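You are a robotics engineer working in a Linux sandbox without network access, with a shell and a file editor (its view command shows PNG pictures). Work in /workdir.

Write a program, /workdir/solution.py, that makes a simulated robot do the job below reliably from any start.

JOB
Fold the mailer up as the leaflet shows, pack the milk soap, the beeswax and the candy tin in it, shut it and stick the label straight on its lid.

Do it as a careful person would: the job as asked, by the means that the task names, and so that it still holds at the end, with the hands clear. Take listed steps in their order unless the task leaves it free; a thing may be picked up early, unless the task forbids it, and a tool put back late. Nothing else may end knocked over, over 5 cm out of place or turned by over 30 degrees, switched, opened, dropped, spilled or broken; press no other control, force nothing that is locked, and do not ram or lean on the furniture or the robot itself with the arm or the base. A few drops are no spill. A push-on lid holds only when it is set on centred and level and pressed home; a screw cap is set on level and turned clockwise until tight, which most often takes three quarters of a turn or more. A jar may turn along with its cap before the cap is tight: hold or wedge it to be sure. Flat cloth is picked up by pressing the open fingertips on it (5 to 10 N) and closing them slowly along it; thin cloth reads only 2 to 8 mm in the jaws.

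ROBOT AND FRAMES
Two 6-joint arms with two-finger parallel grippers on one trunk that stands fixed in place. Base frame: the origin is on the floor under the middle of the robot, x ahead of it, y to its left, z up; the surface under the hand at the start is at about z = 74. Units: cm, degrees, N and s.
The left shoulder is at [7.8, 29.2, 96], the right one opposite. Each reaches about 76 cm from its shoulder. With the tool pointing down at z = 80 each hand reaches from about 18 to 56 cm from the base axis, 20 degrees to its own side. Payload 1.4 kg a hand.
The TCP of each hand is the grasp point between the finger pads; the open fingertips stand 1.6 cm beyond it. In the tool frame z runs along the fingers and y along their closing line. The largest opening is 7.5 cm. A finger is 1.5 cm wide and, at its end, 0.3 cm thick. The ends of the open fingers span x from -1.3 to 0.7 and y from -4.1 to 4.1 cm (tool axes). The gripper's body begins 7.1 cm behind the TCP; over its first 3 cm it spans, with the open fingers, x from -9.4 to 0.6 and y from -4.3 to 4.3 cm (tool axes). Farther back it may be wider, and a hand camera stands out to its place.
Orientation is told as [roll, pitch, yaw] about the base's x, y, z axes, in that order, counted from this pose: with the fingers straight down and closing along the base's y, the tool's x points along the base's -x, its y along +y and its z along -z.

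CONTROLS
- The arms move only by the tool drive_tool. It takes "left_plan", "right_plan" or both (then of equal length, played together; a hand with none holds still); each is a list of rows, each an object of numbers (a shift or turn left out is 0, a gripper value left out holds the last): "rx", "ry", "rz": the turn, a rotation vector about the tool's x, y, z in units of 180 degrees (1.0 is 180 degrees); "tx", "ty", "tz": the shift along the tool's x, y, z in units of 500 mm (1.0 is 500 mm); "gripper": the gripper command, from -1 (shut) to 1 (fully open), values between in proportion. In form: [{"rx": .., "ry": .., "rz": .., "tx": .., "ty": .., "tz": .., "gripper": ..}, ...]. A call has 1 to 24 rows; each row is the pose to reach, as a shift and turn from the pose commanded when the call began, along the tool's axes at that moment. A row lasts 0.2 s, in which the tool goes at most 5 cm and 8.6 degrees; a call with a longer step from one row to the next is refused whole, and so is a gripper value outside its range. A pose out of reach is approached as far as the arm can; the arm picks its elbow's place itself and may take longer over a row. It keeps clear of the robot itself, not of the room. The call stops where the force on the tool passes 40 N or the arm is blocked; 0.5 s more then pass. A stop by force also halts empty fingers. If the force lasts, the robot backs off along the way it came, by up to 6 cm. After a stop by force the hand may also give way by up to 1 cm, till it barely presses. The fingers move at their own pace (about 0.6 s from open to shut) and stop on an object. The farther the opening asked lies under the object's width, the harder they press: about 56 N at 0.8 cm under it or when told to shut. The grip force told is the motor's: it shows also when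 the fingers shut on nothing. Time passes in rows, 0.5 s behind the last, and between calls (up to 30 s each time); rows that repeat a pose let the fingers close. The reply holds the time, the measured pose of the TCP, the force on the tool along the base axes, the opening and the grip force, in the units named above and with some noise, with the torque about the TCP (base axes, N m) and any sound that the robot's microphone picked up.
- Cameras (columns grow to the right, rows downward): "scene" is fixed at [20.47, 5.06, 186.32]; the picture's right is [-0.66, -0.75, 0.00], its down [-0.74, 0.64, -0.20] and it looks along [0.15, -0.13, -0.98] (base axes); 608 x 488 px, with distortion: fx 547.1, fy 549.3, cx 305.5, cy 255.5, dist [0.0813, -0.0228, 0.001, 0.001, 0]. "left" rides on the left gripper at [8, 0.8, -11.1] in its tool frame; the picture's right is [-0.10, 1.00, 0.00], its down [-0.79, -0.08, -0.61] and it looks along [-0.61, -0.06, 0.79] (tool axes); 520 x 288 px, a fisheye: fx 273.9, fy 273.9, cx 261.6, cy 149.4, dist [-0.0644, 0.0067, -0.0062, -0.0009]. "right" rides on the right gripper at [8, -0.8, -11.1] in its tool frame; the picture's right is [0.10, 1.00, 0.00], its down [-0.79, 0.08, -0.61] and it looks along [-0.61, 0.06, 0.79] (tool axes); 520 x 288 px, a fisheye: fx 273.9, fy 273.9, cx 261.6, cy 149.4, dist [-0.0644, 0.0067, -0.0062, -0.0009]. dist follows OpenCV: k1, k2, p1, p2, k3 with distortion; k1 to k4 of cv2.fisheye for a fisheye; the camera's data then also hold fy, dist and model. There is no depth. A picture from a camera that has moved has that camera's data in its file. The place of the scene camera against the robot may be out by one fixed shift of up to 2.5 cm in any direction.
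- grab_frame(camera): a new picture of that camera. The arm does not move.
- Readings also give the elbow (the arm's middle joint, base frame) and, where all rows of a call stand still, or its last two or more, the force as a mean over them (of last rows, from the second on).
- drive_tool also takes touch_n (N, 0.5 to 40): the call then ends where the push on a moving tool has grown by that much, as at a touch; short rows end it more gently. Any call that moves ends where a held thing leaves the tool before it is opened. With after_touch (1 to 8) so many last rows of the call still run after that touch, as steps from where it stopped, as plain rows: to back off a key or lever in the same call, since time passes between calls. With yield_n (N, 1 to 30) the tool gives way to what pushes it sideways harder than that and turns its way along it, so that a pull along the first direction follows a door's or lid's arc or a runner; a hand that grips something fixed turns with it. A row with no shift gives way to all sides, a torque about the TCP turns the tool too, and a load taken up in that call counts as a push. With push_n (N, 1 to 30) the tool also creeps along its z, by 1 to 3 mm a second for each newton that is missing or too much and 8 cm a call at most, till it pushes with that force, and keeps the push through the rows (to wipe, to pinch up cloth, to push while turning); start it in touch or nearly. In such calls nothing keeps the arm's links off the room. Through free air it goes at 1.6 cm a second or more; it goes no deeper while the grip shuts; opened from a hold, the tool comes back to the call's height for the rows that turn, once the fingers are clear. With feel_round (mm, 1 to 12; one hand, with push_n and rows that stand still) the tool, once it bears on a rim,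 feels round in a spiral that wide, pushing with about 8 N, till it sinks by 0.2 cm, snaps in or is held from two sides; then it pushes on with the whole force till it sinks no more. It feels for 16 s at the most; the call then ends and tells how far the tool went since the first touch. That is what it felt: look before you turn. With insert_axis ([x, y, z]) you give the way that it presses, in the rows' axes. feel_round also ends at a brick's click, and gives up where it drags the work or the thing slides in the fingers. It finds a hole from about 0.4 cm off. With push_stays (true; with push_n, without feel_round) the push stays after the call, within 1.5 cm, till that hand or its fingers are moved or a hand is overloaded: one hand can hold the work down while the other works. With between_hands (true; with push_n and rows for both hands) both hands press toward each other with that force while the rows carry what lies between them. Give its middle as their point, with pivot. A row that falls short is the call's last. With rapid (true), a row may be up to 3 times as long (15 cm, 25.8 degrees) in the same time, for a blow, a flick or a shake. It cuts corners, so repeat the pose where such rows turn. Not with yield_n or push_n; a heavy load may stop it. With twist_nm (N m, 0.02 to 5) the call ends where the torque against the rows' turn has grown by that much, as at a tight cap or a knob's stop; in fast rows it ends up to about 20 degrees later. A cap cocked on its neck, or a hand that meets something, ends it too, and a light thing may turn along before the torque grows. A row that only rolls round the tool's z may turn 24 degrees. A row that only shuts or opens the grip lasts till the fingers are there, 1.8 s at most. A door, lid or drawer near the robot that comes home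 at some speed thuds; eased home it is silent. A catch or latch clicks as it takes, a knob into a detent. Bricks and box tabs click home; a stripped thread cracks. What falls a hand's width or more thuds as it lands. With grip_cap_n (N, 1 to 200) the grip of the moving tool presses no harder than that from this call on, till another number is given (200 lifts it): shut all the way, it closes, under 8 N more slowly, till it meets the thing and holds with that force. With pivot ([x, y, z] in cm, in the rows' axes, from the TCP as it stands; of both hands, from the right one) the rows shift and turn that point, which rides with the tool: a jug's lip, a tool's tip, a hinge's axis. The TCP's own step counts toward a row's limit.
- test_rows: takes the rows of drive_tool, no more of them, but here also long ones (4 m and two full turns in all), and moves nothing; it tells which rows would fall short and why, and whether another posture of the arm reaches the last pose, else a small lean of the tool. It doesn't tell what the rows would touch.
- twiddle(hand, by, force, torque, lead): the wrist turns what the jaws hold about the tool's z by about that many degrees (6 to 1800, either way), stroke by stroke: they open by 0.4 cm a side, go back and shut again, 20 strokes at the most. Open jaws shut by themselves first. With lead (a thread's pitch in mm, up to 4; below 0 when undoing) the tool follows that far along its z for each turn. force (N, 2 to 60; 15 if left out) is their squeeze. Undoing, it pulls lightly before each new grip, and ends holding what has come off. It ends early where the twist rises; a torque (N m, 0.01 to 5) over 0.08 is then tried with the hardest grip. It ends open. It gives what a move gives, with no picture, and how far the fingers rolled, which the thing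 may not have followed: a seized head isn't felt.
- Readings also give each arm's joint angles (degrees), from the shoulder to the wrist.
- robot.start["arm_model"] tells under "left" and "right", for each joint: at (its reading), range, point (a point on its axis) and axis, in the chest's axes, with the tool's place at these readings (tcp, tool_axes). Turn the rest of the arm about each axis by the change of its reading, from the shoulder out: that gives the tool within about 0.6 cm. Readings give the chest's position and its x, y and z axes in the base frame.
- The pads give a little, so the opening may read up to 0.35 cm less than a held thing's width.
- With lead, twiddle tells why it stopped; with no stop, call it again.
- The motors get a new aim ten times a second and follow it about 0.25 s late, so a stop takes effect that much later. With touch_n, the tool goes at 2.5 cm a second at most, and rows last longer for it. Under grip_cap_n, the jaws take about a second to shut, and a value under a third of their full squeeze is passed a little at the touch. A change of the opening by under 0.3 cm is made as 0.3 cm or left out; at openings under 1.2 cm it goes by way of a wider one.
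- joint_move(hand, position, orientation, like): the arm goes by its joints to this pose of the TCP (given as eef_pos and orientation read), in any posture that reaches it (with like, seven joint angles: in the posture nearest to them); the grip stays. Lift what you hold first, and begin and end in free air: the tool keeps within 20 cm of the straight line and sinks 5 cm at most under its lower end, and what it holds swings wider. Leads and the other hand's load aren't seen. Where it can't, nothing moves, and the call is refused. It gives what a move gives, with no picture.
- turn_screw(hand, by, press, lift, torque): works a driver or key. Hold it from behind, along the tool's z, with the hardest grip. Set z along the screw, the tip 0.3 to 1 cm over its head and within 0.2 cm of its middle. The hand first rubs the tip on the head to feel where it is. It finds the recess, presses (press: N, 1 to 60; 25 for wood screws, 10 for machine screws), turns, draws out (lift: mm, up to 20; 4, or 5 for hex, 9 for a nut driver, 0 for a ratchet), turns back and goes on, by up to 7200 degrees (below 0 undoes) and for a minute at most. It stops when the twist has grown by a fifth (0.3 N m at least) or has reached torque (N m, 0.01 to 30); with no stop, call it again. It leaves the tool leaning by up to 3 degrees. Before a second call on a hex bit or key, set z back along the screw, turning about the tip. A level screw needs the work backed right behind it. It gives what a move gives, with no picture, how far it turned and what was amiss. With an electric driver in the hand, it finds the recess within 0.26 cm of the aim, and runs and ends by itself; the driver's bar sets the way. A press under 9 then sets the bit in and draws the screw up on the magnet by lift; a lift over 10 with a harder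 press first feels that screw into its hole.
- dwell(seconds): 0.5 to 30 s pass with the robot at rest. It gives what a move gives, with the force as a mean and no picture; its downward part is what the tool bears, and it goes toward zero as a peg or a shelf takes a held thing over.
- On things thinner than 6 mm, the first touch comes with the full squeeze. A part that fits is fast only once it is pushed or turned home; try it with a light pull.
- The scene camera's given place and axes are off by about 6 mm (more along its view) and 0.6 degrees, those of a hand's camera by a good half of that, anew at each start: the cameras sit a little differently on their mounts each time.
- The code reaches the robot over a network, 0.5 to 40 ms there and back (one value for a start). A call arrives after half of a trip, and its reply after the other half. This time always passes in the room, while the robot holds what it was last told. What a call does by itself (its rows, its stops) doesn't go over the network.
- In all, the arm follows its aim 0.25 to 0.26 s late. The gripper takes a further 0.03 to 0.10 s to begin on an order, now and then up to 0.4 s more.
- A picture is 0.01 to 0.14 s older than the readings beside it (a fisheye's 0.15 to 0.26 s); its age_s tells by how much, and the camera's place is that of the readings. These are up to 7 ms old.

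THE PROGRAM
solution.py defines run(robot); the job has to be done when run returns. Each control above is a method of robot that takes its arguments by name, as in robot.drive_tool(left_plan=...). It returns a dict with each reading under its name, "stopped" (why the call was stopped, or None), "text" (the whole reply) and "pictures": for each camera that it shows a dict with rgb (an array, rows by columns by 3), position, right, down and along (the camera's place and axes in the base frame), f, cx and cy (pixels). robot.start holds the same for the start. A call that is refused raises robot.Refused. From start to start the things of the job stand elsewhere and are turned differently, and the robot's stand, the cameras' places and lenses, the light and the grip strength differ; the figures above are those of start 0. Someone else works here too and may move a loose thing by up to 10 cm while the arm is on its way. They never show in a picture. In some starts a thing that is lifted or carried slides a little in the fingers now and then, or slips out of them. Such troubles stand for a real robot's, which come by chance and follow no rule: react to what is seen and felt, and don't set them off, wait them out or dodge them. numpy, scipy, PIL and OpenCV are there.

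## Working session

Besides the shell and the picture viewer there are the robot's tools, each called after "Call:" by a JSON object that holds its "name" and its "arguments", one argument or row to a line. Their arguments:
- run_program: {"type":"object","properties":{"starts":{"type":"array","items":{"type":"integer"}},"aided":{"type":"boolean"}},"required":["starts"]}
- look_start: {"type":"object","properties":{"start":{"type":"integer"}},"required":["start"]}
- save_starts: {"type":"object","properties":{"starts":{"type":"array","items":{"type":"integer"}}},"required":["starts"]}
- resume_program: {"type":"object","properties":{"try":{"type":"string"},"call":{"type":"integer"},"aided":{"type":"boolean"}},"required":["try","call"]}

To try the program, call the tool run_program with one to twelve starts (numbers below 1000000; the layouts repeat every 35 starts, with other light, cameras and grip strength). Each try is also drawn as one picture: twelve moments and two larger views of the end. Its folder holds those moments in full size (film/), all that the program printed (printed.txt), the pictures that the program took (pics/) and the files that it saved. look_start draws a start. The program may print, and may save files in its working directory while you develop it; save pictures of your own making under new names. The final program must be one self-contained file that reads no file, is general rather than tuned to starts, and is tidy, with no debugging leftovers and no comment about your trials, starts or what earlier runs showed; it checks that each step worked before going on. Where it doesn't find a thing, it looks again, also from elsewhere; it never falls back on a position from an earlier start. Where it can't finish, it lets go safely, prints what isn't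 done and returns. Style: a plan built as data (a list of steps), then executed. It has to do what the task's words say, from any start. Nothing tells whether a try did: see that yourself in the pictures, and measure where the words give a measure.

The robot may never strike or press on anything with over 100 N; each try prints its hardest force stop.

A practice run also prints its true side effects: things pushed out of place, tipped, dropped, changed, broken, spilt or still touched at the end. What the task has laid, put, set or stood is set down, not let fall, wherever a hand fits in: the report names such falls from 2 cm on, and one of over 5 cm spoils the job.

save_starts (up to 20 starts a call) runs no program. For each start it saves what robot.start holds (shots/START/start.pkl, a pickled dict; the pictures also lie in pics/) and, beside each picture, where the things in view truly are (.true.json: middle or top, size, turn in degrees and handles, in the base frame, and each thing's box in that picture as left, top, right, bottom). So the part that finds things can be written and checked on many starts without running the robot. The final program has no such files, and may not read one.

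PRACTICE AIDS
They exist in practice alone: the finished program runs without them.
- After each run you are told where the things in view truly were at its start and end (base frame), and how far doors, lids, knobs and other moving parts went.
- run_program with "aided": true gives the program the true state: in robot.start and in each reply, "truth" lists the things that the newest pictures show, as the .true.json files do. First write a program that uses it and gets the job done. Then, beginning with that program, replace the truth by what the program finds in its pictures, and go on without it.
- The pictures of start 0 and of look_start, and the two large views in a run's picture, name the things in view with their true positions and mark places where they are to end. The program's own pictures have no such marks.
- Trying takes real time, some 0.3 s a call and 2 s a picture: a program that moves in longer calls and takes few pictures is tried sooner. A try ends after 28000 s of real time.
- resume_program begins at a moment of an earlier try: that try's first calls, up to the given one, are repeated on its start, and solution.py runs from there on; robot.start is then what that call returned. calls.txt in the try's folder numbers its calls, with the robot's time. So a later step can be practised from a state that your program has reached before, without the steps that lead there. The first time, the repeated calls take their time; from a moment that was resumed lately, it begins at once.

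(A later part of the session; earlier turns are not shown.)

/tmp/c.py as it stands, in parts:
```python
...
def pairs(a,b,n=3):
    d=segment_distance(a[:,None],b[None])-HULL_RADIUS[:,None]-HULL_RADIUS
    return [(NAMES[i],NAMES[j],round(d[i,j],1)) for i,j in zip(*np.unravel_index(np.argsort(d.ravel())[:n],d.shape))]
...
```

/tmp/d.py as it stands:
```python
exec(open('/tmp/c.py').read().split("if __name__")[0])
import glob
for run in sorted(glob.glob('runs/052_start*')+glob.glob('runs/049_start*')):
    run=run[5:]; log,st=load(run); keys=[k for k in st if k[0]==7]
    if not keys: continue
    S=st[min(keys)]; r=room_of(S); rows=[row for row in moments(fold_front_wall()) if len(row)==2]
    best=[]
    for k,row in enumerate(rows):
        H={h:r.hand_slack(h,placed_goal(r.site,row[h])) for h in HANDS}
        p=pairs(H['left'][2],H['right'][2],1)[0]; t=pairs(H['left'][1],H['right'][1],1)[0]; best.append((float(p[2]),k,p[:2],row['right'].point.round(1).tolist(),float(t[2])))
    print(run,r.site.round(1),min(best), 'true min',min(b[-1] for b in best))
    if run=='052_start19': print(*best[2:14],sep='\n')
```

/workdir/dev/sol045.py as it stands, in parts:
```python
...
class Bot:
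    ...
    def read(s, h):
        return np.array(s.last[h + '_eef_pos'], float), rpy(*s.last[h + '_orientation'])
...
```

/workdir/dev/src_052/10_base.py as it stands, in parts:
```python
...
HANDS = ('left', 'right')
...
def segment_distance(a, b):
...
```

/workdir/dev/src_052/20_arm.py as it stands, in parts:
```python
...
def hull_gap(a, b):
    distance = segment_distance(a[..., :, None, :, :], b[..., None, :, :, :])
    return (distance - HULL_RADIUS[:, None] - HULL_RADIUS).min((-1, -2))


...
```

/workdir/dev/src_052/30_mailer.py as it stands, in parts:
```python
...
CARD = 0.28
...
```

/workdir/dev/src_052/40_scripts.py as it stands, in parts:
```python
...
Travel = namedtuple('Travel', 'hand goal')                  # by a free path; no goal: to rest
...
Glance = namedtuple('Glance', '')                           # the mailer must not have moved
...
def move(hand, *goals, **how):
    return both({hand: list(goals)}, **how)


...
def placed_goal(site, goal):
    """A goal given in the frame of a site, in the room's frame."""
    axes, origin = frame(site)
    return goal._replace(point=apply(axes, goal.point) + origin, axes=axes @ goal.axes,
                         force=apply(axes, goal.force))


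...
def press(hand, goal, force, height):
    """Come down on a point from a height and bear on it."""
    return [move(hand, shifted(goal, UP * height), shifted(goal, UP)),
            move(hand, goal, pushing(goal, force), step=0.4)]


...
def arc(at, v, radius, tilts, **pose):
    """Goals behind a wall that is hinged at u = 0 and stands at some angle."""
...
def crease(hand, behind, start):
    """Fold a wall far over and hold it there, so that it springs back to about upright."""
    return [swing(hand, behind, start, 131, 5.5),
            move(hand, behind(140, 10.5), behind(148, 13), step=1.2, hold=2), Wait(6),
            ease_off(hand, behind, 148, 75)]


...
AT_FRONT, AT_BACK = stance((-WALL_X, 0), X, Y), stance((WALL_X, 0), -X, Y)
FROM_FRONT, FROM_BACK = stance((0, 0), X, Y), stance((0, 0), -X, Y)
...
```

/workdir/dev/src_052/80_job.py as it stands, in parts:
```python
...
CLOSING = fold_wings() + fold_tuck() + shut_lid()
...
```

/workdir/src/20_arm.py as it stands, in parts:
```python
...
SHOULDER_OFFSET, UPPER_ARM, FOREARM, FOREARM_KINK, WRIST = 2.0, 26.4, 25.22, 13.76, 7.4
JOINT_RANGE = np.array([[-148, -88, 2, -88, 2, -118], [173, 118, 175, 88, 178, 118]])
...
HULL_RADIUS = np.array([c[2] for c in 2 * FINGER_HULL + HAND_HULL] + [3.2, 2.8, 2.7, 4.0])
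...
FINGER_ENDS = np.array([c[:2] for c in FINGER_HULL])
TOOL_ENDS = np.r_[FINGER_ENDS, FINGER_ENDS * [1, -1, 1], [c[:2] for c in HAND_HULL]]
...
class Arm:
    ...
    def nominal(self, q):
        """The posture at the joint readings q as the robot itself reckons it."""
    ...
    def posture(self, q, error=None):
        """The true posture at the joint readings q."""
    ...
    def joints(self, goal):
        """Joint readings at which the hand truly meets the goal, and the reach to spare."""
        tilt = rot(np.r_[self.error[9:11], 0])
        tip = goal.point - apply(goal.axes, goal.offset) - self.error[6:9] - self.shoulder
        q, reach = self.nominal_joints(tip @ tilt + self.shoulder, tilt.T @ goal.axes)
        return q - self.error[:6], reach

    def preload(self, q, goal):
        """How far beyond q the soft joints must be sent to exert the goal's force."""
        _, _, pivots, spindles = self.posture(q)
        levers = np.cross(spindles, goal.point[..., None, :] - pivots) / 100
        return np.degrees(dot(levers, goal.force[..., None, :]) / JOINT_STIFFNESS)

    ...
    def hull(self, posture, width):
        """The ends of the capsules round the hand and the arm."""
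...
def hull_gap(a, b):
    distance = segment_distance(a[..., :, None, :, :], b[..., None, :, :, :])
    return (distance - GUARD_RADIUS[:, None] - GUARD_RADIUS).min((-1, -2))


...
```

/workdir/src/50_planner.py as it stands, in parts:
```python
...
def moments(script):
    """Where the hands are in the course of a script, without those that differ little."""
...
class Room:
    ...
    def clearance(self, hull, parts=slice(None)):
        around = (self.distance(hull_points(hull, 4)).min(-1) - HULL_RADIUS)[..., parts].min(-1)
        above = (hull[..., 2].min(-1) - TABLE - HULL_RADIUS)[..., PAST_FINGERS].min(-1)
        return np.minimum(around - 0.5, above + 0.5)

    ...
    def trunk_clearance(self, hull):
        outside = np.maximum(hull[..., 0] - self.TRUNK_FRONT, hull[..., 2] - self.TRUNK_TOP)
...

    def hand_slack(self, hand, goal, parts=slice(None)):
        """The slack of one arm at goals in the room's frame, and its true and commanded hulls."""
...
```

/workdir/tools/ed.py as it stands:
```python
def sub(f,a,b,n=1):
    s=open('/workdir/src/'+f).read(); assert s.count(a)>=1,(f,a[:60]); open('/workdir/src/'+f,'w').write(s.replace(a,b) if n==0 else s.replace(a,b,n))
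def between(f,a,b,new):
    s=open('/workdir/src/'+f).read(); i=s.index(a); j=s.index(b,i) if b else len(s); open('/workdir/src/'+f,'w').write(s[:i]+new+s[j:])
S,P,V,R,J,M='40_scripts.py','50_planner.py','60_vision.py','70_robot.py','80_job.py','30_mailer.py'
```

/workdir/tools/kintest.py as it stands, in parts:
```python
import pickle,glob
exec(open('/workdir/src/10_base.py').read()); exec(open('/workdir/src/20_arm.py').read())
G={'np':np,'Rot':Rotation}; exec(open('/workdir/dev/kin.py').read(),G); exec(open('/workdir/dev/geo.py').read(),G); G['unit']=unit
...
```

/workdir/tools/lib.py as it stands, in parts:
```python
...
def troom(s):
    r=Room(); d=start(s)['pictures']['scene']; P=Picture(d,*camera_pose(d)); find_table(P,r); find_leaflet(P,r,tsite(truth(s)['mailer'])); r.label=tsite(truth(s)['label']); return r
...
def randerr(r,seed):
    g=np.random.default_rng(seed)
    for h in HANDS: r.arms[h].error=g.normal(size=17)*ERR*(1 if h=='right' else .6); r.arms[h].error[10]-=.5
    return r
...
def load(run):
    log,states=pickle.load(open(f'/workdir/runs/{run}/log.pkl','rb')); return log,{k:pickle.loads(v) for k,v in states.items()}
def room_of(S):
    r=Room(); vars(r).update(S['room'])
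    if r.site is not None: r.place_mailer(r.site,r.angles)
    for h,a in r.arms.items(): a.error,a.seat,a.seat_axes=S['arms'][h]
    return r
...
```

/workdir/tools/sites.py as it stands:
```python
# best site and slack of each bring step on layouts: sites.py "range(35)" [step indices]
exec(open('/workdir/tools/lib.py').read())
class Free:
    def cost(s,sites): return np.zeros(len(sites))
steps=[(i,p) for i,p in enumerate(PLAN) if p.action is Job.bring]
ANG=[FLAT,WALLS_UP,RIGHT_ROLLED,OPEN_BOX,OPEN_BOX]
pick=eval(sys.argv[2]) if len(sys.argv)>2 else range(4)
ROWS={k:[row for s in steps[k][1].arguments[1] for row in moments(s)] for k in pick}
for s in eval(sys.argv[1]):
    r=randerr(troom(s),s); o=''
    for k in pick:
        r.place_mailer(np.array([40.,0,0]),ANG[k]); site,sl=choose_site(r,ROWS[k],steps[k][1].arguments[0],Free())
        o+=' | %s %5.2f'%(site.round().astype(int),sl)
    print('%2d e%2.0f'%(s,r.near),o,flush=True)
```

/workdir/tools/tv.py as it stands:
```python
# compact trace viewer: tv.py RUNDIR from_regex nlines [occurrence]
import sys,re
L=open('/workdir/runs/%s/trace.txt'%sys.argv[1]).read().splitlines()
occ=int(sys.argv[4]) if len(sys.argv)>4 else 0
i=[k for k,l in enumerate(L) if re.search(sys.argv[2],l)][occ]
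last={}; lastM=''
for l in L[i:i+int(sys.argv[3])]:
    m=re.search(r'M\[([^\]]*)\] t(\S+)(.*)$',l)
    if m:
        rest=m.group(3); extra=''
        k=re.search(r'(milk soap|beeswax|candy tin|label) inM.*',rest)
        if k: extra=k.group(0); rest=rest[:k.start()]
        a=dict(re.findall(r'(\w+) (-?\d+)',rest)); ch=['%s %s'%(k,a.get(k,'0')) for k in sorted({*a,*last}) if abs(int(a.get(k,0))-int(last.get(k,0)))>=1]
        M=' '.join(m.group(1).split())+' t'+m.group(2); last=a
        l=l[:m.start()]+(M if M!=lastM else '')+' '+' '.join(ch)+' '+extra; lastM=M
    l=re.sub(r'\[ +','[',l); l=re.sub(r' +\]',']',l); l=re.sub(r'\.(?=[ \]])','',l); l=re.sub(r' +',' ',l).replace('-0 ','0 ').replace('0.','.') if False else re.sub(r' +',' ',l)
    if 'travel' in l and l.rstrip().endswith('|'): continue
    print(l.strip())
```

```bash
cd /workdir; diff -rq src dev/src_052; cat > /tmp/e1.py <<'EOF'
exec(open('/workdir/tools/ed.py').read())
A='20_arm.py'
sub(A,"""FINGER_ENDS = np.array""","""GUARD_RADIUS = HULL_RADIUS + np.r_[14 * [0], 0.7, 0, 0, 0.4]   # by which the arms shun each other
FINGER_ENDS = np.array""")
sub(A,"(distance - HULL_RADIUS[:, None] - HULL_RADIUS).min((-1, -2))","(distance - GUARD_RADIUS[:, None] - GUARD_RADIUS).min((-1, -2))")
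sub(P,"return (outside.min(-1) - HULL_RADIUS).min(-1)\n\n    def hand_slack","return (outside.min(-1) - HULL_RADIUS).min(-1) - 1.3\n\n    def hand_slack")
EOF
python3 /tmp/e1.py; time python3 tools/sites.py "range(0,35)" > /tmp/sites_after.txt; cat /tmp/sites_after.txt
```

```text
 0 e20  | [42 14 96]  1.00 | [ 50   2 -12]  1.00 | [48 -4  6]  1.00 | [46 -4  0]  0.69
 1 e15  | [42 16 96]  1.00 | [44  4  0]  1.00 | [50  0 12]  1.00 | [46 -6  0] -0.68
 2 e26  | [44 10 90]  1.00 | [42 10  6]  1.00 | [50  2 12]  1.00 | [46 -2  0] -0.12
 3 e30  | [44  6 90]  1.00 | [40 12  6]  1.00 | [50  0 12]  1.00 | [44 -2  0]  0.54
 4 e18  | [40 14 90]  1.00 | [44  6  0]  1.00 | [50  0 12]  1.00 | [44  0  0]  0.45
 5 e16  | [38 14 90] -0.09 | [40 16  6]  1.00 | [44 -4  0]  1.00 | [46 -2  0]  0.30
 6 e20  | [42  6 90]  1.00 | [40 12  6]  1.00 | [48 -4  6]  1.00 | [46 -4  0]  0.69
 7 e20  | [40  4 90]  1.00 | [48  4 -6]  1.00 | [44 -6  0]  1.00 | [46  0  0]  0.64
 8 e26  | [42  8 90]  1.00 | [44  8  0]  1.00 | [50  0 12]  1.00 | [46 -2  0]  0.77
 9 e15  | [42 16 96]  0.81 | [42  6  6]  1.00 | [50  2 12]  1.00 | [46 -2  0]  0.55
10 e18  | [40 14 96]  0.63 | [38 16 12]  0.16 | [48 -4  6]  1.00 | [46 -6  0] -0.32
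11 e20  | [42 10 90]  1.00 | [40 12  6]  1.00 | [44 -4  0]  1.00 | [44 -4  0] -0.33
12 e29  | [42  2 90]  1.00 | [44  6  0]  1.00 | [50  0 12]  1.00 | [44 -2  0]  0.42
13 e21  | [44 14 96] -0.37 | [36 20 18]  0.05 | [54  2 18]  1.00 | [46  0  0]  0.58
14 e19  | [40 -2 90]  1.00 | [44  6  0]  1.00 | [50 -2 12]  1.00 | [46  0  0]  0.73
15 e16  | [42 16 96]  1.00 | [40 12  6]  1.00 | [46  0  6]  1.00 | [44  2  0]  0.35
16 e34  | [46  8 90]  1.00 | [42 10  0]  1.00 | [46 -4  6]  1.00 | [46 -2  0]  0.77
17 e16  | [40 12 90]  0.41 | [40 12  6]  1.00 | [50  0 12]  1.00 | [44  0  0]  0.47
18 e20  | [40 14 96]  0.83 | [44  8  0]  1.00 | [50  2 12]  1.00 | [46 -4  0]  0.44
19 e30  | [44 10 96]  1.00 | [42 10  0]  1.00 | [50 -2 12]  1.00 | [44 -4  0]  0.11
20 e25  | [40 14 90]  1.00 | [40 16  0] -0.18 | [52  4 18]  1.00 | [44  2  0]  0.45
21 e30  | [44  8 90]  1.00 | [42 10  0]  1.00 | [50  0 12]  1.00 | [44  0  0]  0.46
22 e26  | [44 10 90]  1.00 | [40 14  6]  1.00 | [48 -4  6]  1.00 | [46 -8  0] -0.60
23 e20  | [42 12 90]  1.00 | [44  8  0]  1.00 | [48 -4  6]  1.00 | [46 -6  0]  0.13
24 e28  | [42 -4 90]  1.00 | [ 52   0 -12]  1.00 | [48 -4  6]  1.00 | [46 -2  0]  0.66
25 e16  | [42 16 96]  0.31 | [44  2  0]  1.00 | [48 -2  6]  1.00 | [46 -2  0]  0.61
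26 e36  | [48  6 90]  1.00 | [44 10  0]  1.00 | [46  2  6]  1.00 | [46  4  0] -0.67
27 e20  | [40  6 90]  1.00 | [40 12  6]  1.00 | [50  0 12]  1.00 | [44 -2  0]  0.49
28 e18  | [42 12 90]  1.00 | [40 12  6]  1.00 | [50  2 12]  1.00 | [46 -2  0]  0.85
29 e31  | [44  2 90]  0.42 | [ 50   0 -12]  1.00 | [50  2 12]  1.00 | [46 -4  0]  0.86
30 e30  | [44 -2 90]  1.00 | [ 50   0 -12]  1.00 | [50  0 12]  1.00 | [44 -4  0]  0.52
31 e30  | [44 12 90]  1.00 | [ 52  -4 -18]  1.00 | [48 -4  6]  1.00 | [44 -4  0]  0.47
32 e30  | [44  4 90]  1.00 | [42 10  0]  1.00 | [48 -4  6]  1.00 | [46 -2  0]  0.77
33 e14  | [38  8 90]  0.30 | [40 14  6]  1.00 | [44 -6  0]  1.00 | [44 -2  0]  0.49
34 e24  | [42 14 90]  1.00 | [38 16 12]  0.85 | [50  2 12]  1.00 | [46  0  0]  0.15
real	2m49.369s
user	2m28.993s
sys	0m20.252s
```

```bash
cd /workdir; cat > tools/why.py <<'EOF'
# why.py "script expr" "sites" layout : tight rows and which term limits them
exec(open('/workdir/tools/lib.py').read())
NAMES=['f%d'%k for k in range(8)]+['body','rail-','rail+','stalk','cam','wrist','w5','knuckle','fore','upper']
def pair(a,b):
    d=segment_distance(a[:,None],b[None])-GUARD_RADIUS[:,None]-GUARD_RADIUS; i,j=np.unravel_index(d.argmin(),d.shape); return d[i,j]+.3,'%s/%s'%(NAMES[i],NAMES[j])
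def terms(r,row,site):
    T={}; H={}
    for h,g in row.items():
        g=placed_goal(site,g); a=r.arms[h]; q,reach=a.joints(g); sent=q+a.preload(q,g); true,told=H[h]=a.hull(a.posture(q),g.width),a.hull(a.nominal(sent),g.width); k=h[0]
        T[k+' reach']=reach+.5; T[k+' bent']=(min(q[2],sent[2])-FOREARM_KINK-12)/6
        for nm,x in (('sent',sent),('q',q)):
            js=np.minimum(x-JOINT_RANGE[0],JOINT_RANGE[1]-x); T[k+' joint%d'%js.argmin()]=min(T.get(k+' joint%d'%js.argmin(),9),(js.min()-1)/3)
        T[k+' room']=r.clearance(true); o=np.maximum(told[...,0]-16.6,told[...,2]-86).min(-1)-HULL_RADIUS; T[k+' trunk '+NAMES[o.argmin()]]=r.trunk_clearance(told)
    if len(row)==2:
        for i,nm in enumerate(('true','told')):
            d,p=pair(H['left'][i],H['right'][i]); T[nm+' '+p]=d
    return T
def why(r,script,site,limit=1.0):
    rows=moments(script); worst={}
    for k,row in enumerate(rows):
        for n,v in terms(r,row,site).items():
            if v<limit and v<worst.get(n,(9,))[0]: worst[n]=(v,k,{h[0]:g.point.round(1).tolist() for h,g in row.items()})
    for n,(v,k,p) in sorted(worst.items(),key=lambda x:x[1][0]): print('   %5.2f %-22s row %d/%d %s'%(v,n,k,len(rows),p))
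if __name__=='__main__':
    for s in eval(sys.argv[3]):
        r=randerr(troom(s),s)
        for site in eval(sys.argv[2]):
            print(s,site); why(r,eval(sys.argv[1]),np.array(site,float))
EOF
python3 tools/why.py "CLOSING+lay_label(35,-1)+press_label()" "[(44,0,0),(48,0,0)]" "[1,22,26,0]"
```

```text
1 (44, 0, 0)
   -1.24 told w5/w5             row 15/127 {'l': [0.3, 7.9, 11.6], 'r': [0.3, -7.9, 11.6]}
    0.13 true w5/w5             row 15/127 {'l': [0.3, 7.9, 11.6], 'r': [0.3, -7.9, 11.6]}
    0.61 told cam/w5            row 87/127 {'l': [-4.0, 16.0, 10.0], 'r': [-2.9, 0.0, 7.6]}
1 (48, 0, 0)
   -0.52 told w5/w5             row 15/127 {'l': [0.3, 7.9, 11.6], 'r': [0.3, -7.9, 11.6]}
    0.87 true w5/w5             row 15/127 {'l': [0.3, 7.9, 11.6], 'r': [0.3, -7.9, 11.6]}
22 (44, 0, 0)
   -1.54 told w5/w5             row 15/127 {'l': [0.3, 7.9, 11.6], 'r': [0.3, -7.9, 11.6]}
    0.23 l trunk cam            row 44/127 {'l': [-5.9, 10.4, 9.5], 'r': [-4.6, -2.0, 18.9]}
    0.32 true w5/w5             row 15/127 {'l': [0.3, 7.9, 11.6], 'r': [0.3, -7.9, 11.6]}
    0.44 told cam/w5            row 87/127 {'l': [-4.0, 16.0, 10.0], 'r': [-2.9, 0.0, 7.6]}
    0.63 l trunk wrist          row 38/127 {'l': [-4.3, 8.0, 9.3], 'r': [-4.6, -2.0, 18.9]}
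22 (48, 0, 0)
   -1.03 told w5/w5             row 15/127 {'l': [0.3, 7.9, 11.6], 'r': [0.3, -7.9, 11.6]}
    0.81 told cam/w5            row 87/127 {'l': [-4.0, 16.0, 10.0], 'r': [-2.9, 0.0, 7.6]}
26 (44, 0, 0)
   -1.22 told w5/w5             row 15/127 {'l': [0.3, 7.9, 11.6], 'r': [0.3, -7.9, 11.6]}
   -0.57 told cam/w5            row 87/127 {'l': [-4.0, 16.0, 10.0], 'r': [-2.9, 0.0, 7.6]}
    0.27 true w5/w5             row 15/127 {'l': [0.3, 7.9, 11.6], 'r': [0.3, -7.9, 11.6]}
    0.31 r trunk cam            row 22/127 {'l': [-1.3, 8.1, 8.7], 'r': [-5.7, -14.0, 9.9]}
    0.73 r trunk wrist          row 91/127 {'l': [3.0, 0.0, 6.6], 'r': [-5.6, 0.0, 8.1]}
    0.89 l trunk knuckle        row 54/127 {'l': [-3.5, 6.9, 6.4], 'r': [-4.6, -2.0, 18.9]}
26 (48, 0, 0)
   -0.62 told w5/w5             row 15/127 {'l': [0.3, 7.9, 11.6], 'r': [0.3, -7.9, 11.6]}
   -0.12 told cam/w5            row 87/127 {'l': [-4.0, 16.0, 10.0], 'r': [-2.9, 0.0, 7.6]}
    0.99 true w5/w5             row 15/127 {'l': [0.3, 7.9, 11.6], 'r': [0.3, -7.9, 11.6]}
0 (44, 0, 0)
    0.11 told w5/w5             row 15/127 {'l': [0.3, 7.9, 11.6], 'r': [0.3, -7.9, 11.6]}
    0.26 true w5/w5             row 15/127 {'l': [0.3, 7.9, 11.6], 'r': [0.3, -7.9, 11.6]}
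    0.94 l trunk knuckle        row 54/127 {'l': [-3.5, 6.9, 6.4], 'r': [-4.6, -2.0, 18.9]}
0 (48, 0, 0)
    0.85 told w5/w5             row 15/127 {'l': [0.3, 7.9, 11.6], 'r': [0.3, -7.9, 11.6]}
    0.99 true w5/w5             row 15/127 {'l': [0.3, 7.9, 11.6], 'r': [0.3, -7.9, 11.6]}
```

```bash
cd /workdir; python3 /tmp/d.py 2>&1 | grep -v "^(" | tail -22; cat > /tmp/e.py <<'EOF'
exec(open('/tmp/c.py').read().split("if __name__")[0])
import glob
for run in sorted(glob.glob('runs/052_start*')):
    run=run[5:]; log,st=load(run); keys=[k for k in st if k[0]==24]
    if not keys: continue
    S=st[min(keys)]; r=room_of(S); rows=[row for row in moments(CLOSING) if len(row)==2]
    best=[]
    for k,row in enumerate(rows):
        H={h:r.hand_slack(h,placed_goal(r.site,row[h])) for h in HANDS}
        p=pairs(H['left'][2],H['right'][2],1)[0]; best.append((float(p[2]),k,p[:2]))
    print(run,r.site.round(1),sorted(best)[:3])
EOF
python3 /tmp/e.py
```

```text
049_start0 [38.   2.9 81.7] (1.7, 15, ('rail-', 'f5'), [-1.5, 0.0, 3.3], 2.3) true min 2.3
049_start1 [36.3 -2.3 92.7] (1.4, 15, ('w5', 'rail+'), [-1.5, 0.0, 3.3], 2.3) true min 2.3
049_start10 [38.4 12.1 79.1] (1.2, 10, ('rail-', 'f5'), [-3.8, 0.0, 5.0], 4.0) true min 2.3
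049_start11 [40.3  4.4 81.4] (0.4, 15, ('rail-', 'f5'), [-1.5, 0.0, 3.3], 2.3) true min 2.3
049_start2 [39.9  4.  81.7] (1.7, 15, ('rail-', 'f4'), [-1.5, 0.0, 3.3], 2.3) true min 2.3
049_start3 [42.4 10.3 84.1] (-0.1, 15, ('rail-', 'f5'), [-1.5, 0.0, 3.3], 2.3) true min 2.3
049_start4 [40.8  1.  87.4] (1.3, 15, ('rail-', 'f5'), [-1.5, 0.0, 3.3], 2.3) true min 2.3
049_start7 [37.5  0.8 85.4] (1.1, 15, ('w5', 'rail+'), [-1.5, 0.0, 3.3], 2.3) true min 2.3
049_start8 [37.2  5.3 84.9] (1.3, 15, ('rail-', 'f5'), [-1.5, 0.0, 3.3], 2.3) true min 2.3
049_start9 [38.2 14.  89.2] (0.5, 15, ('rail-', 'f5'), [-1.5, 0.0, 3.3], 2.3) true min 2.3
052_start14 [39.2  3.4 83.2] (1.0, 15, ('rail-', 'f5'), [-1.5, 0.0, 3.3], 2.3) true min 2.3
052_start15 [38.9 15.  87. ] (0.8, 9, ('rail-', 'f5'), [-5.1, 0.0, 5.3], 4.9) true min 2.3
052_start17 [39.7 11.2 84.5] (1.1, 15, ('rail-', 'f5'), [-1.5, 0.0, 3.3], 2.3) true min 2.3
052_start18 [39.1  6.  93.9] (1.6, 15, ('w5', 'rail+'), [-1.5, 0.0, 3.3], 2.3) true min 2.3
052_start19 [  39.9    8.2 -260.5] (0.4, 15, ('w5', 'rail+'), [-1.5, 0.0, 3.3], 2.3) true min 2.3
052_start20 [39.7 13.8 83.6] (1.4, 10, ('rail-', 'f5'), [-3.8, 0.0, 5.0], 4.0) true min 2.3
052_start21 [45.6  3.4 77.3] (0.9, 15, ('rail-', 'f4'), [-1.5, 0.0, 3.3], 2.3) true min 2.3
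052_start22 [  43.9    9.7 -260. ] (1.5, 15, ('rail-', 'f5'), [-1.5, 0.0, 3.3], 2.3) true min 2.3
052_start23 [40.1  3.6 89.1] (0.7, 15, ('rail-', 'f5'), [-1.5, 0.0, 3.3], 2.3) true min 2.3
052_start14 [41.8  5.9 -0.3] [(1.3, 14, ('w5', 'w5')), (1.6, 15, ('w5', 'w5')), (2.1, 16, ('w5', 'w5'))]
052_start15 [44.  -0.3 -0.8] [(1.3, 14, ('w5', 'w5')), (1.6, 15, ('w5', 'w5')), (2.0, 16, ('w5', 'w5'))]
052_start17 [44.9 -0.4 -0.4] [(1.9, 14, ('w5', 'w5')), (2.2, 15, ('w5', 'w5')), (2.6, 16, ('w5', 'w5'))]
052_start18 [43.9 -2.   0. ] [(1.1, 14, ('w5', 'w5')), (1.5, 15, ('w5', 'w5')), (2.1, 16, ('w5', 'w5'))]
052_start20 [41.9  2.3  0.4] [(0.6, 14, ('w5', 'w5')), (1.0, 15, ('w5', 'w5')), (1.5, 16, ('w5', 'w5'))]
052_start21 [43.8 -0.5 -0.2] [(2.7, 14, ('w5', 'w5')), (3.0, 15, ('w5', 'w5')), (3.4, 16, ('w5', 'w5'))]
052_start22 [  44.1   -0.2 -360.4] [(1.2, 14, ('w5', 'w5')), (1.7, 15, ('w5', 'w5')), (2.3, 16, ('w5', 'w5'))]
```

```bash
cd /workdir; cat > /tmp/e2.py <<'EOF'
exec(open('/workdir/tools/ed.py').read())
A='20_arm.py'
sub(A,"""GUARD_RADIUS = HULL_RADIUS + np.r_[14 * [0], 0.7, 0, 0, 0.4]   # by which the arms shun each other
""","""GUARD_RADIUS = HULL_RADIUS + np.r_[9 * [0], 0.4, 0.4, 0, 0, 0, 0.3, 0, 0, 0.8]   # arm against arm
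""")
EOF
python3 /tmp/e2.py; cat > /tmp/f.py <<'EOF'
exec(open('/workdir/tools/why.py').read().split("if __name__")[0])
def ffw(t0,t1,lean,itilt,ilean,u):
    inside = FROM_BACK(u, 0, CARD, itilt, ilean)
    behind = arc(AT_FRONT, 0, 5.2, ([30, 130], [t0, t1]),lean=lean)
    return [Travel('left', FROM_BACK(3, 1, 9, 3, 22)), Glance(),
            move('left', FROM_BACK(3, 0, 3, 3, 18)), *press('left', inside, (-2, 0, -20), 2),
            Travel('right', AT_FRONT(-9, 0, 4, 55)), move('right', AT_FRONT(-8, 0, 1, 55)),
            *crease('right', behind, 12), move('right', AT_FRONT(-10, 0, 9, 45))]
R=[randerr(troom(s),s) for s in (0,3,5,13,17,19,25,33)]
for a in [(55,48,0,1,18,-2),(55,55,0,1,18,-2),(55,60,0,1,18,-2),(55,55,0,5,18,-2),(55,55,0,1,24,-2)]:
    rows=[r for r in moments(ffw(*a)) if len(r)==2]; o=[]
    for r in R:
        T={}
        for site in ((40,8,84),(40,12,98)):
            for row in rows:
                for n,v in terms(r,row,np.array(site,float)).items():
                    if 'room' not in n: T[n]=min(T.get(n,9),v)
        n=min(T,key=T.get); o.append('%.1f %s'%(T[n],n))
    print(a,o)
EOF
python3 /tmp/f.py
```

```text
(55, 48, 0, 1, 18, -2) ['0.4 told rail-/f5', '1.5 told rail-/f5', '1.8 told rail-/f5', '-0.6 told rail-/f5', '-0.0 told rail-/f4', '1.0 told rail-/f5', '2.1 told rail-/f5', '1.2 told rail-/f5']
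(55, 55, 0, 1, 18, -2) ['0.6 told rail-/f5', '1.6 told rail-/f5', '2.1 told rail-/f5', '-0.4 told rail-/f5', '0.1 told rail-/f4', '1.2 told rail-/f5', '2.2 told rail-/f5', '1.3 told rail-/f5']
(55, 60, 0, 1, 18, -2) ['0.8 told rail-/f5', '1.8 told rail-/f5', '2.3 told rail-/f5', '-0.3 told rail-/f5', '0.2 told rail-/f4', '1.4 told rail-/f5', '2.3 told rail-/f5', '1.4 told rail-/f5']
(55, 55, 0, 5, 18, -2) ['1.3 told rail-/f5', '2.5 told rail-/f5', '2.9 true f4/f4', '0.3 told rail-/f5', '1.1 told rail-/f4', '1.9 told rail-/f5', '2.2 l trunk cam', '2.1 told rail-/f4']
(55, 55, 0, 1, 24, -2) ['1.0 told rail-/f4', '1.6 told rail-/f4', '2.1 l trunk cam', '-0.6 told rail-/f4', '1.6 told rail-/f4', '1.4 told rail-/f4', '0.7 l trunk cam', '1.6 told rail-/f4']
```

```bash
cd /workdir; python3 tools/tv.py 052_start18 "STEP 25" 60 | cut -c1-230; python3 tools/tv.py 052_start20 "STEP 25" 16 | cut -c1-230; grep -n -i -A14 "label" runs/045_start28/printed.txt | tail -40 | cut -c1-220
```

```text
899 #425 STEP 25 stick the label on the lid
901 #426 travel r [7.9 -51.9 99] | 44.1 -1 0 t0 Lbe 90 Lfe 90 Li 86 Lo 90 Lt 93 Lw 89 Rbe 90 Rfe 90 Ri 91 Ro 90 Rt 88 Rw 89 back 91 front 89 lid 91 tuck 88
901 #427 LOOK [43.4 -2 -0] | d [-0.7 -1 -0]
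901 #427 SEEN label scene [33.7 -36.4 -32.5] d [-0.7 -0.9 0.5]
912 #431 SEEN label right [33.8 -36.6 -32.5] d [-0.6 -1.1 0.5]
914 #432 r [-12.1 -33 7.5] err[-0.1 -0.1 -0.2] F[-1 0 0] w2.97 g0 |
916 #433 r [-11 -33.3 8.8] err[0 0 0] F[1 0 0] w0.02 g56 |
916 #433 TROUBLE stopped in row 3 (right hand): the force on the tool passed its limit at 40 N (the readings are from after the stop); the commanded pose is now the measured one |
919 #437 r [-11 -33.3 8.8] err[0.1 0 0.1] F[1 0 0] w1.21 g0 |
920 #438 r [-14.5 -31 14.1] err[-0.1 0 -0.2] F[0 -1 -1] w1.21 g0 |
929 #442 LOOK [43.4 -2 -0.1] | d [-0.7 -1 -0.1]
929 #442 STEP 25 stick the label on the lid
931 #444 LOOK [43.4 -2 -0.1] | d [-0.7 -1 -0.1]
931 #444 SEEN label scene [34.5 -36.3 -32] d [-0.8 -0.8 1]
941 #448 SEEN label right [34.8 -36.6 -33] d [-0.4 -1.1 0]
944 #449 r [-11.1 -33 7.5] err[-0.1 -0.1 -0.1] F[1 0 2] w3.01 g0 |
949 #450 r [-10.5 -33.3 8.3] err[0 0 0] F[-1 3 4] w0.04 g14 |
949 #450 TROUBLE stopped in row 2 (right hand): the force on the tool passed its limit at 40 N (the readings are from after the stop); the commanded pose is now the measured one |
955 #454 r [-10.5 -33.3 8.3] err[-0.1 0.2 -0.4] F[0 0 1] w1.23 g0 |
956 #455 r [-13.8 -31.1 13.8] err[-0.6 -0 -0.8] F[0 -2 -2] w1.23 g0 |
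964 #459 LOOK [43.4 -2 -0] | d [-0.7 -1 -0]
964 #459 STEP 25 stick the label on the lid
966 #461 LOOK [43.4 -2 -0.1] | d [-0.7 -1 -0.1]
966 #461 SEEN label scene [34.7 -36.2 -32] d [-0.8 -0.8 1]
976 #465 SEEN label right [34.9 -36.4 -33] d [-0.6 -1 0]
978 #466 r [-10.9 -32.8 7.5] err[0 -0.1 -0.1] F[-1 1 1] w3.04 g0 |
981 #467 r [-10.9 -32.8 7.5] err[0.5 -0.4 0.8] F[-5 2 8] w0.02 g52 |
985 #468 r [-18.9 -27.7 16.5] err[-0.1 -0 -0.1] F[-1 -1 -2] w0.02 g53 |
990 #471 r [-2.9 -0 7.6] err[0.1 0.1 0.1] F[1 1 2] w0.02 g53 | label inM [0 0 7.7] yaw 1 tilt 3
1000 #474 l [3 0 7.6] err[-0.1 -0.2 0.1] F[1 1 0] w0.0 g43 | label inM [0 -0.1 7.7] yaw 1 tilt 2
1002 #475 l [3 0 6.6] err[-0.1 -0.2 0.5] F[1 1 10] w0.0 g43 | label inM [0 -0.1 7.7] yaw 1 tilt 6
1003 #476 r [-2.6 -0 8.1] err[-0 -0.1 -0.3] F[-1 0 -3] w1.32 g0 | label inM [-0.2 -0.1 7.4] yaw 1 tilt 12
1005 #477 r [-7.1 0 8.1] err[-0.1 0.1 -0.2] F[1 1 -1] w1.32 g0 | label inM [-0.3 -0.1 6.8] yaw 1 tilt 4
1006 #478 r [-8.6 -0 12.1] err[-0.1 -0 -0.2] F[1 0 -2] w1.32 g0 | label inM [-0.3 -0.1 6.8] yaw 1 tilt 3
1014 #481 l [3 0 8.6] err[-0.6 0.1 -0.8] F[-1 1 -1] w0.0 g44 | label inM [-0.3 -0.1 6.6] yaw 1 tilt 2
1014 #481 STEP 26 press the label down
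1021 #484 LOOK [43.2 -2 -0] | d [-0.9 -1 -0]
1032 #487 l [2 -2.2 7.9] err[-0.1 0 -0] F[-2 1 -1] w3.26 g0 |
1035 #488 l [2 -0 7.9] err[-0 0.1 -0] F[3 -1 -1] w3.26 g0 |
1038 #489 l [2 2.2 7.9] err[-0.2 0.1 -0.2] F[0 1 -1] w3.26 g0 | lid 92
1042 #490 l [-2 -2.2 7.9] err[-0.2 0 -0.6] F[0 0 -1] w3.26 g0 |
1045 #491 l [-2 0 7.9] err[-0.3 0.1 -0.4] F[0 0 -1] w3.26 g0 |
1048 #492 l [-2 2.2 7.9] err[-0.1 0.2 -0.4] F[0 0 0] w3.26 g0 |
1049 #493 l [-2 2.2 10.6] err[0 0 -0] F[0 0 -1] w3.26 g0 |
976 #444 STEP 25 stick the label on the lid
978 #445 travel r [7.9 -51.9 99] | 41.5 1.6 1 t0 Lbe 90 Lfe 90 Li 86 Lo 90 Lt 93 Lw 89 Rbe 90 Rfe 90 Ri 90 Ro 90 Rt 89 Rw 89 back 91 front 89 lid 91 tuck 88
978 #446 LOOK [41.3 2.1 1.3] | d [-0.2 0.5 0.3]
978 #446 SEEN label scene [48.7 -22.3 36] d [-0.2 0.7 -2]
988 #448 TROUBLE right hand out of reach, approached as far as the arm can: row 10 (row 10: joint 6 at its end (1 is at the shoulder); short by 0.3 cm and 2.0 degrees) |
990 #451 r [3.2 -27.6 15.2] err[-0 0.1 -0.1] F[1 1 0] w4.12 g0 |
992 #452 r [2 -28.5 22] err[-0.2 0.2 -0.6] F[0 0 -2] w4.12 g0 |
1003 #457 LOOK [41.3 2.1 1.2] | d [-0.2 0.5 0.2]
1003 #457 STEP 25 stick the label on the lid
1005 #459 LOOK [41.3 2.2 1.3] | d [-0.2 0.6 0.3]
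1005 #459 SEEN label scene [48.7 -22.3 36] d [-0.2 0.7 -2]
1014 #463 SEEN label right [48.6 -22.3 38.5] d [-0.3 0.7 0.5]
```

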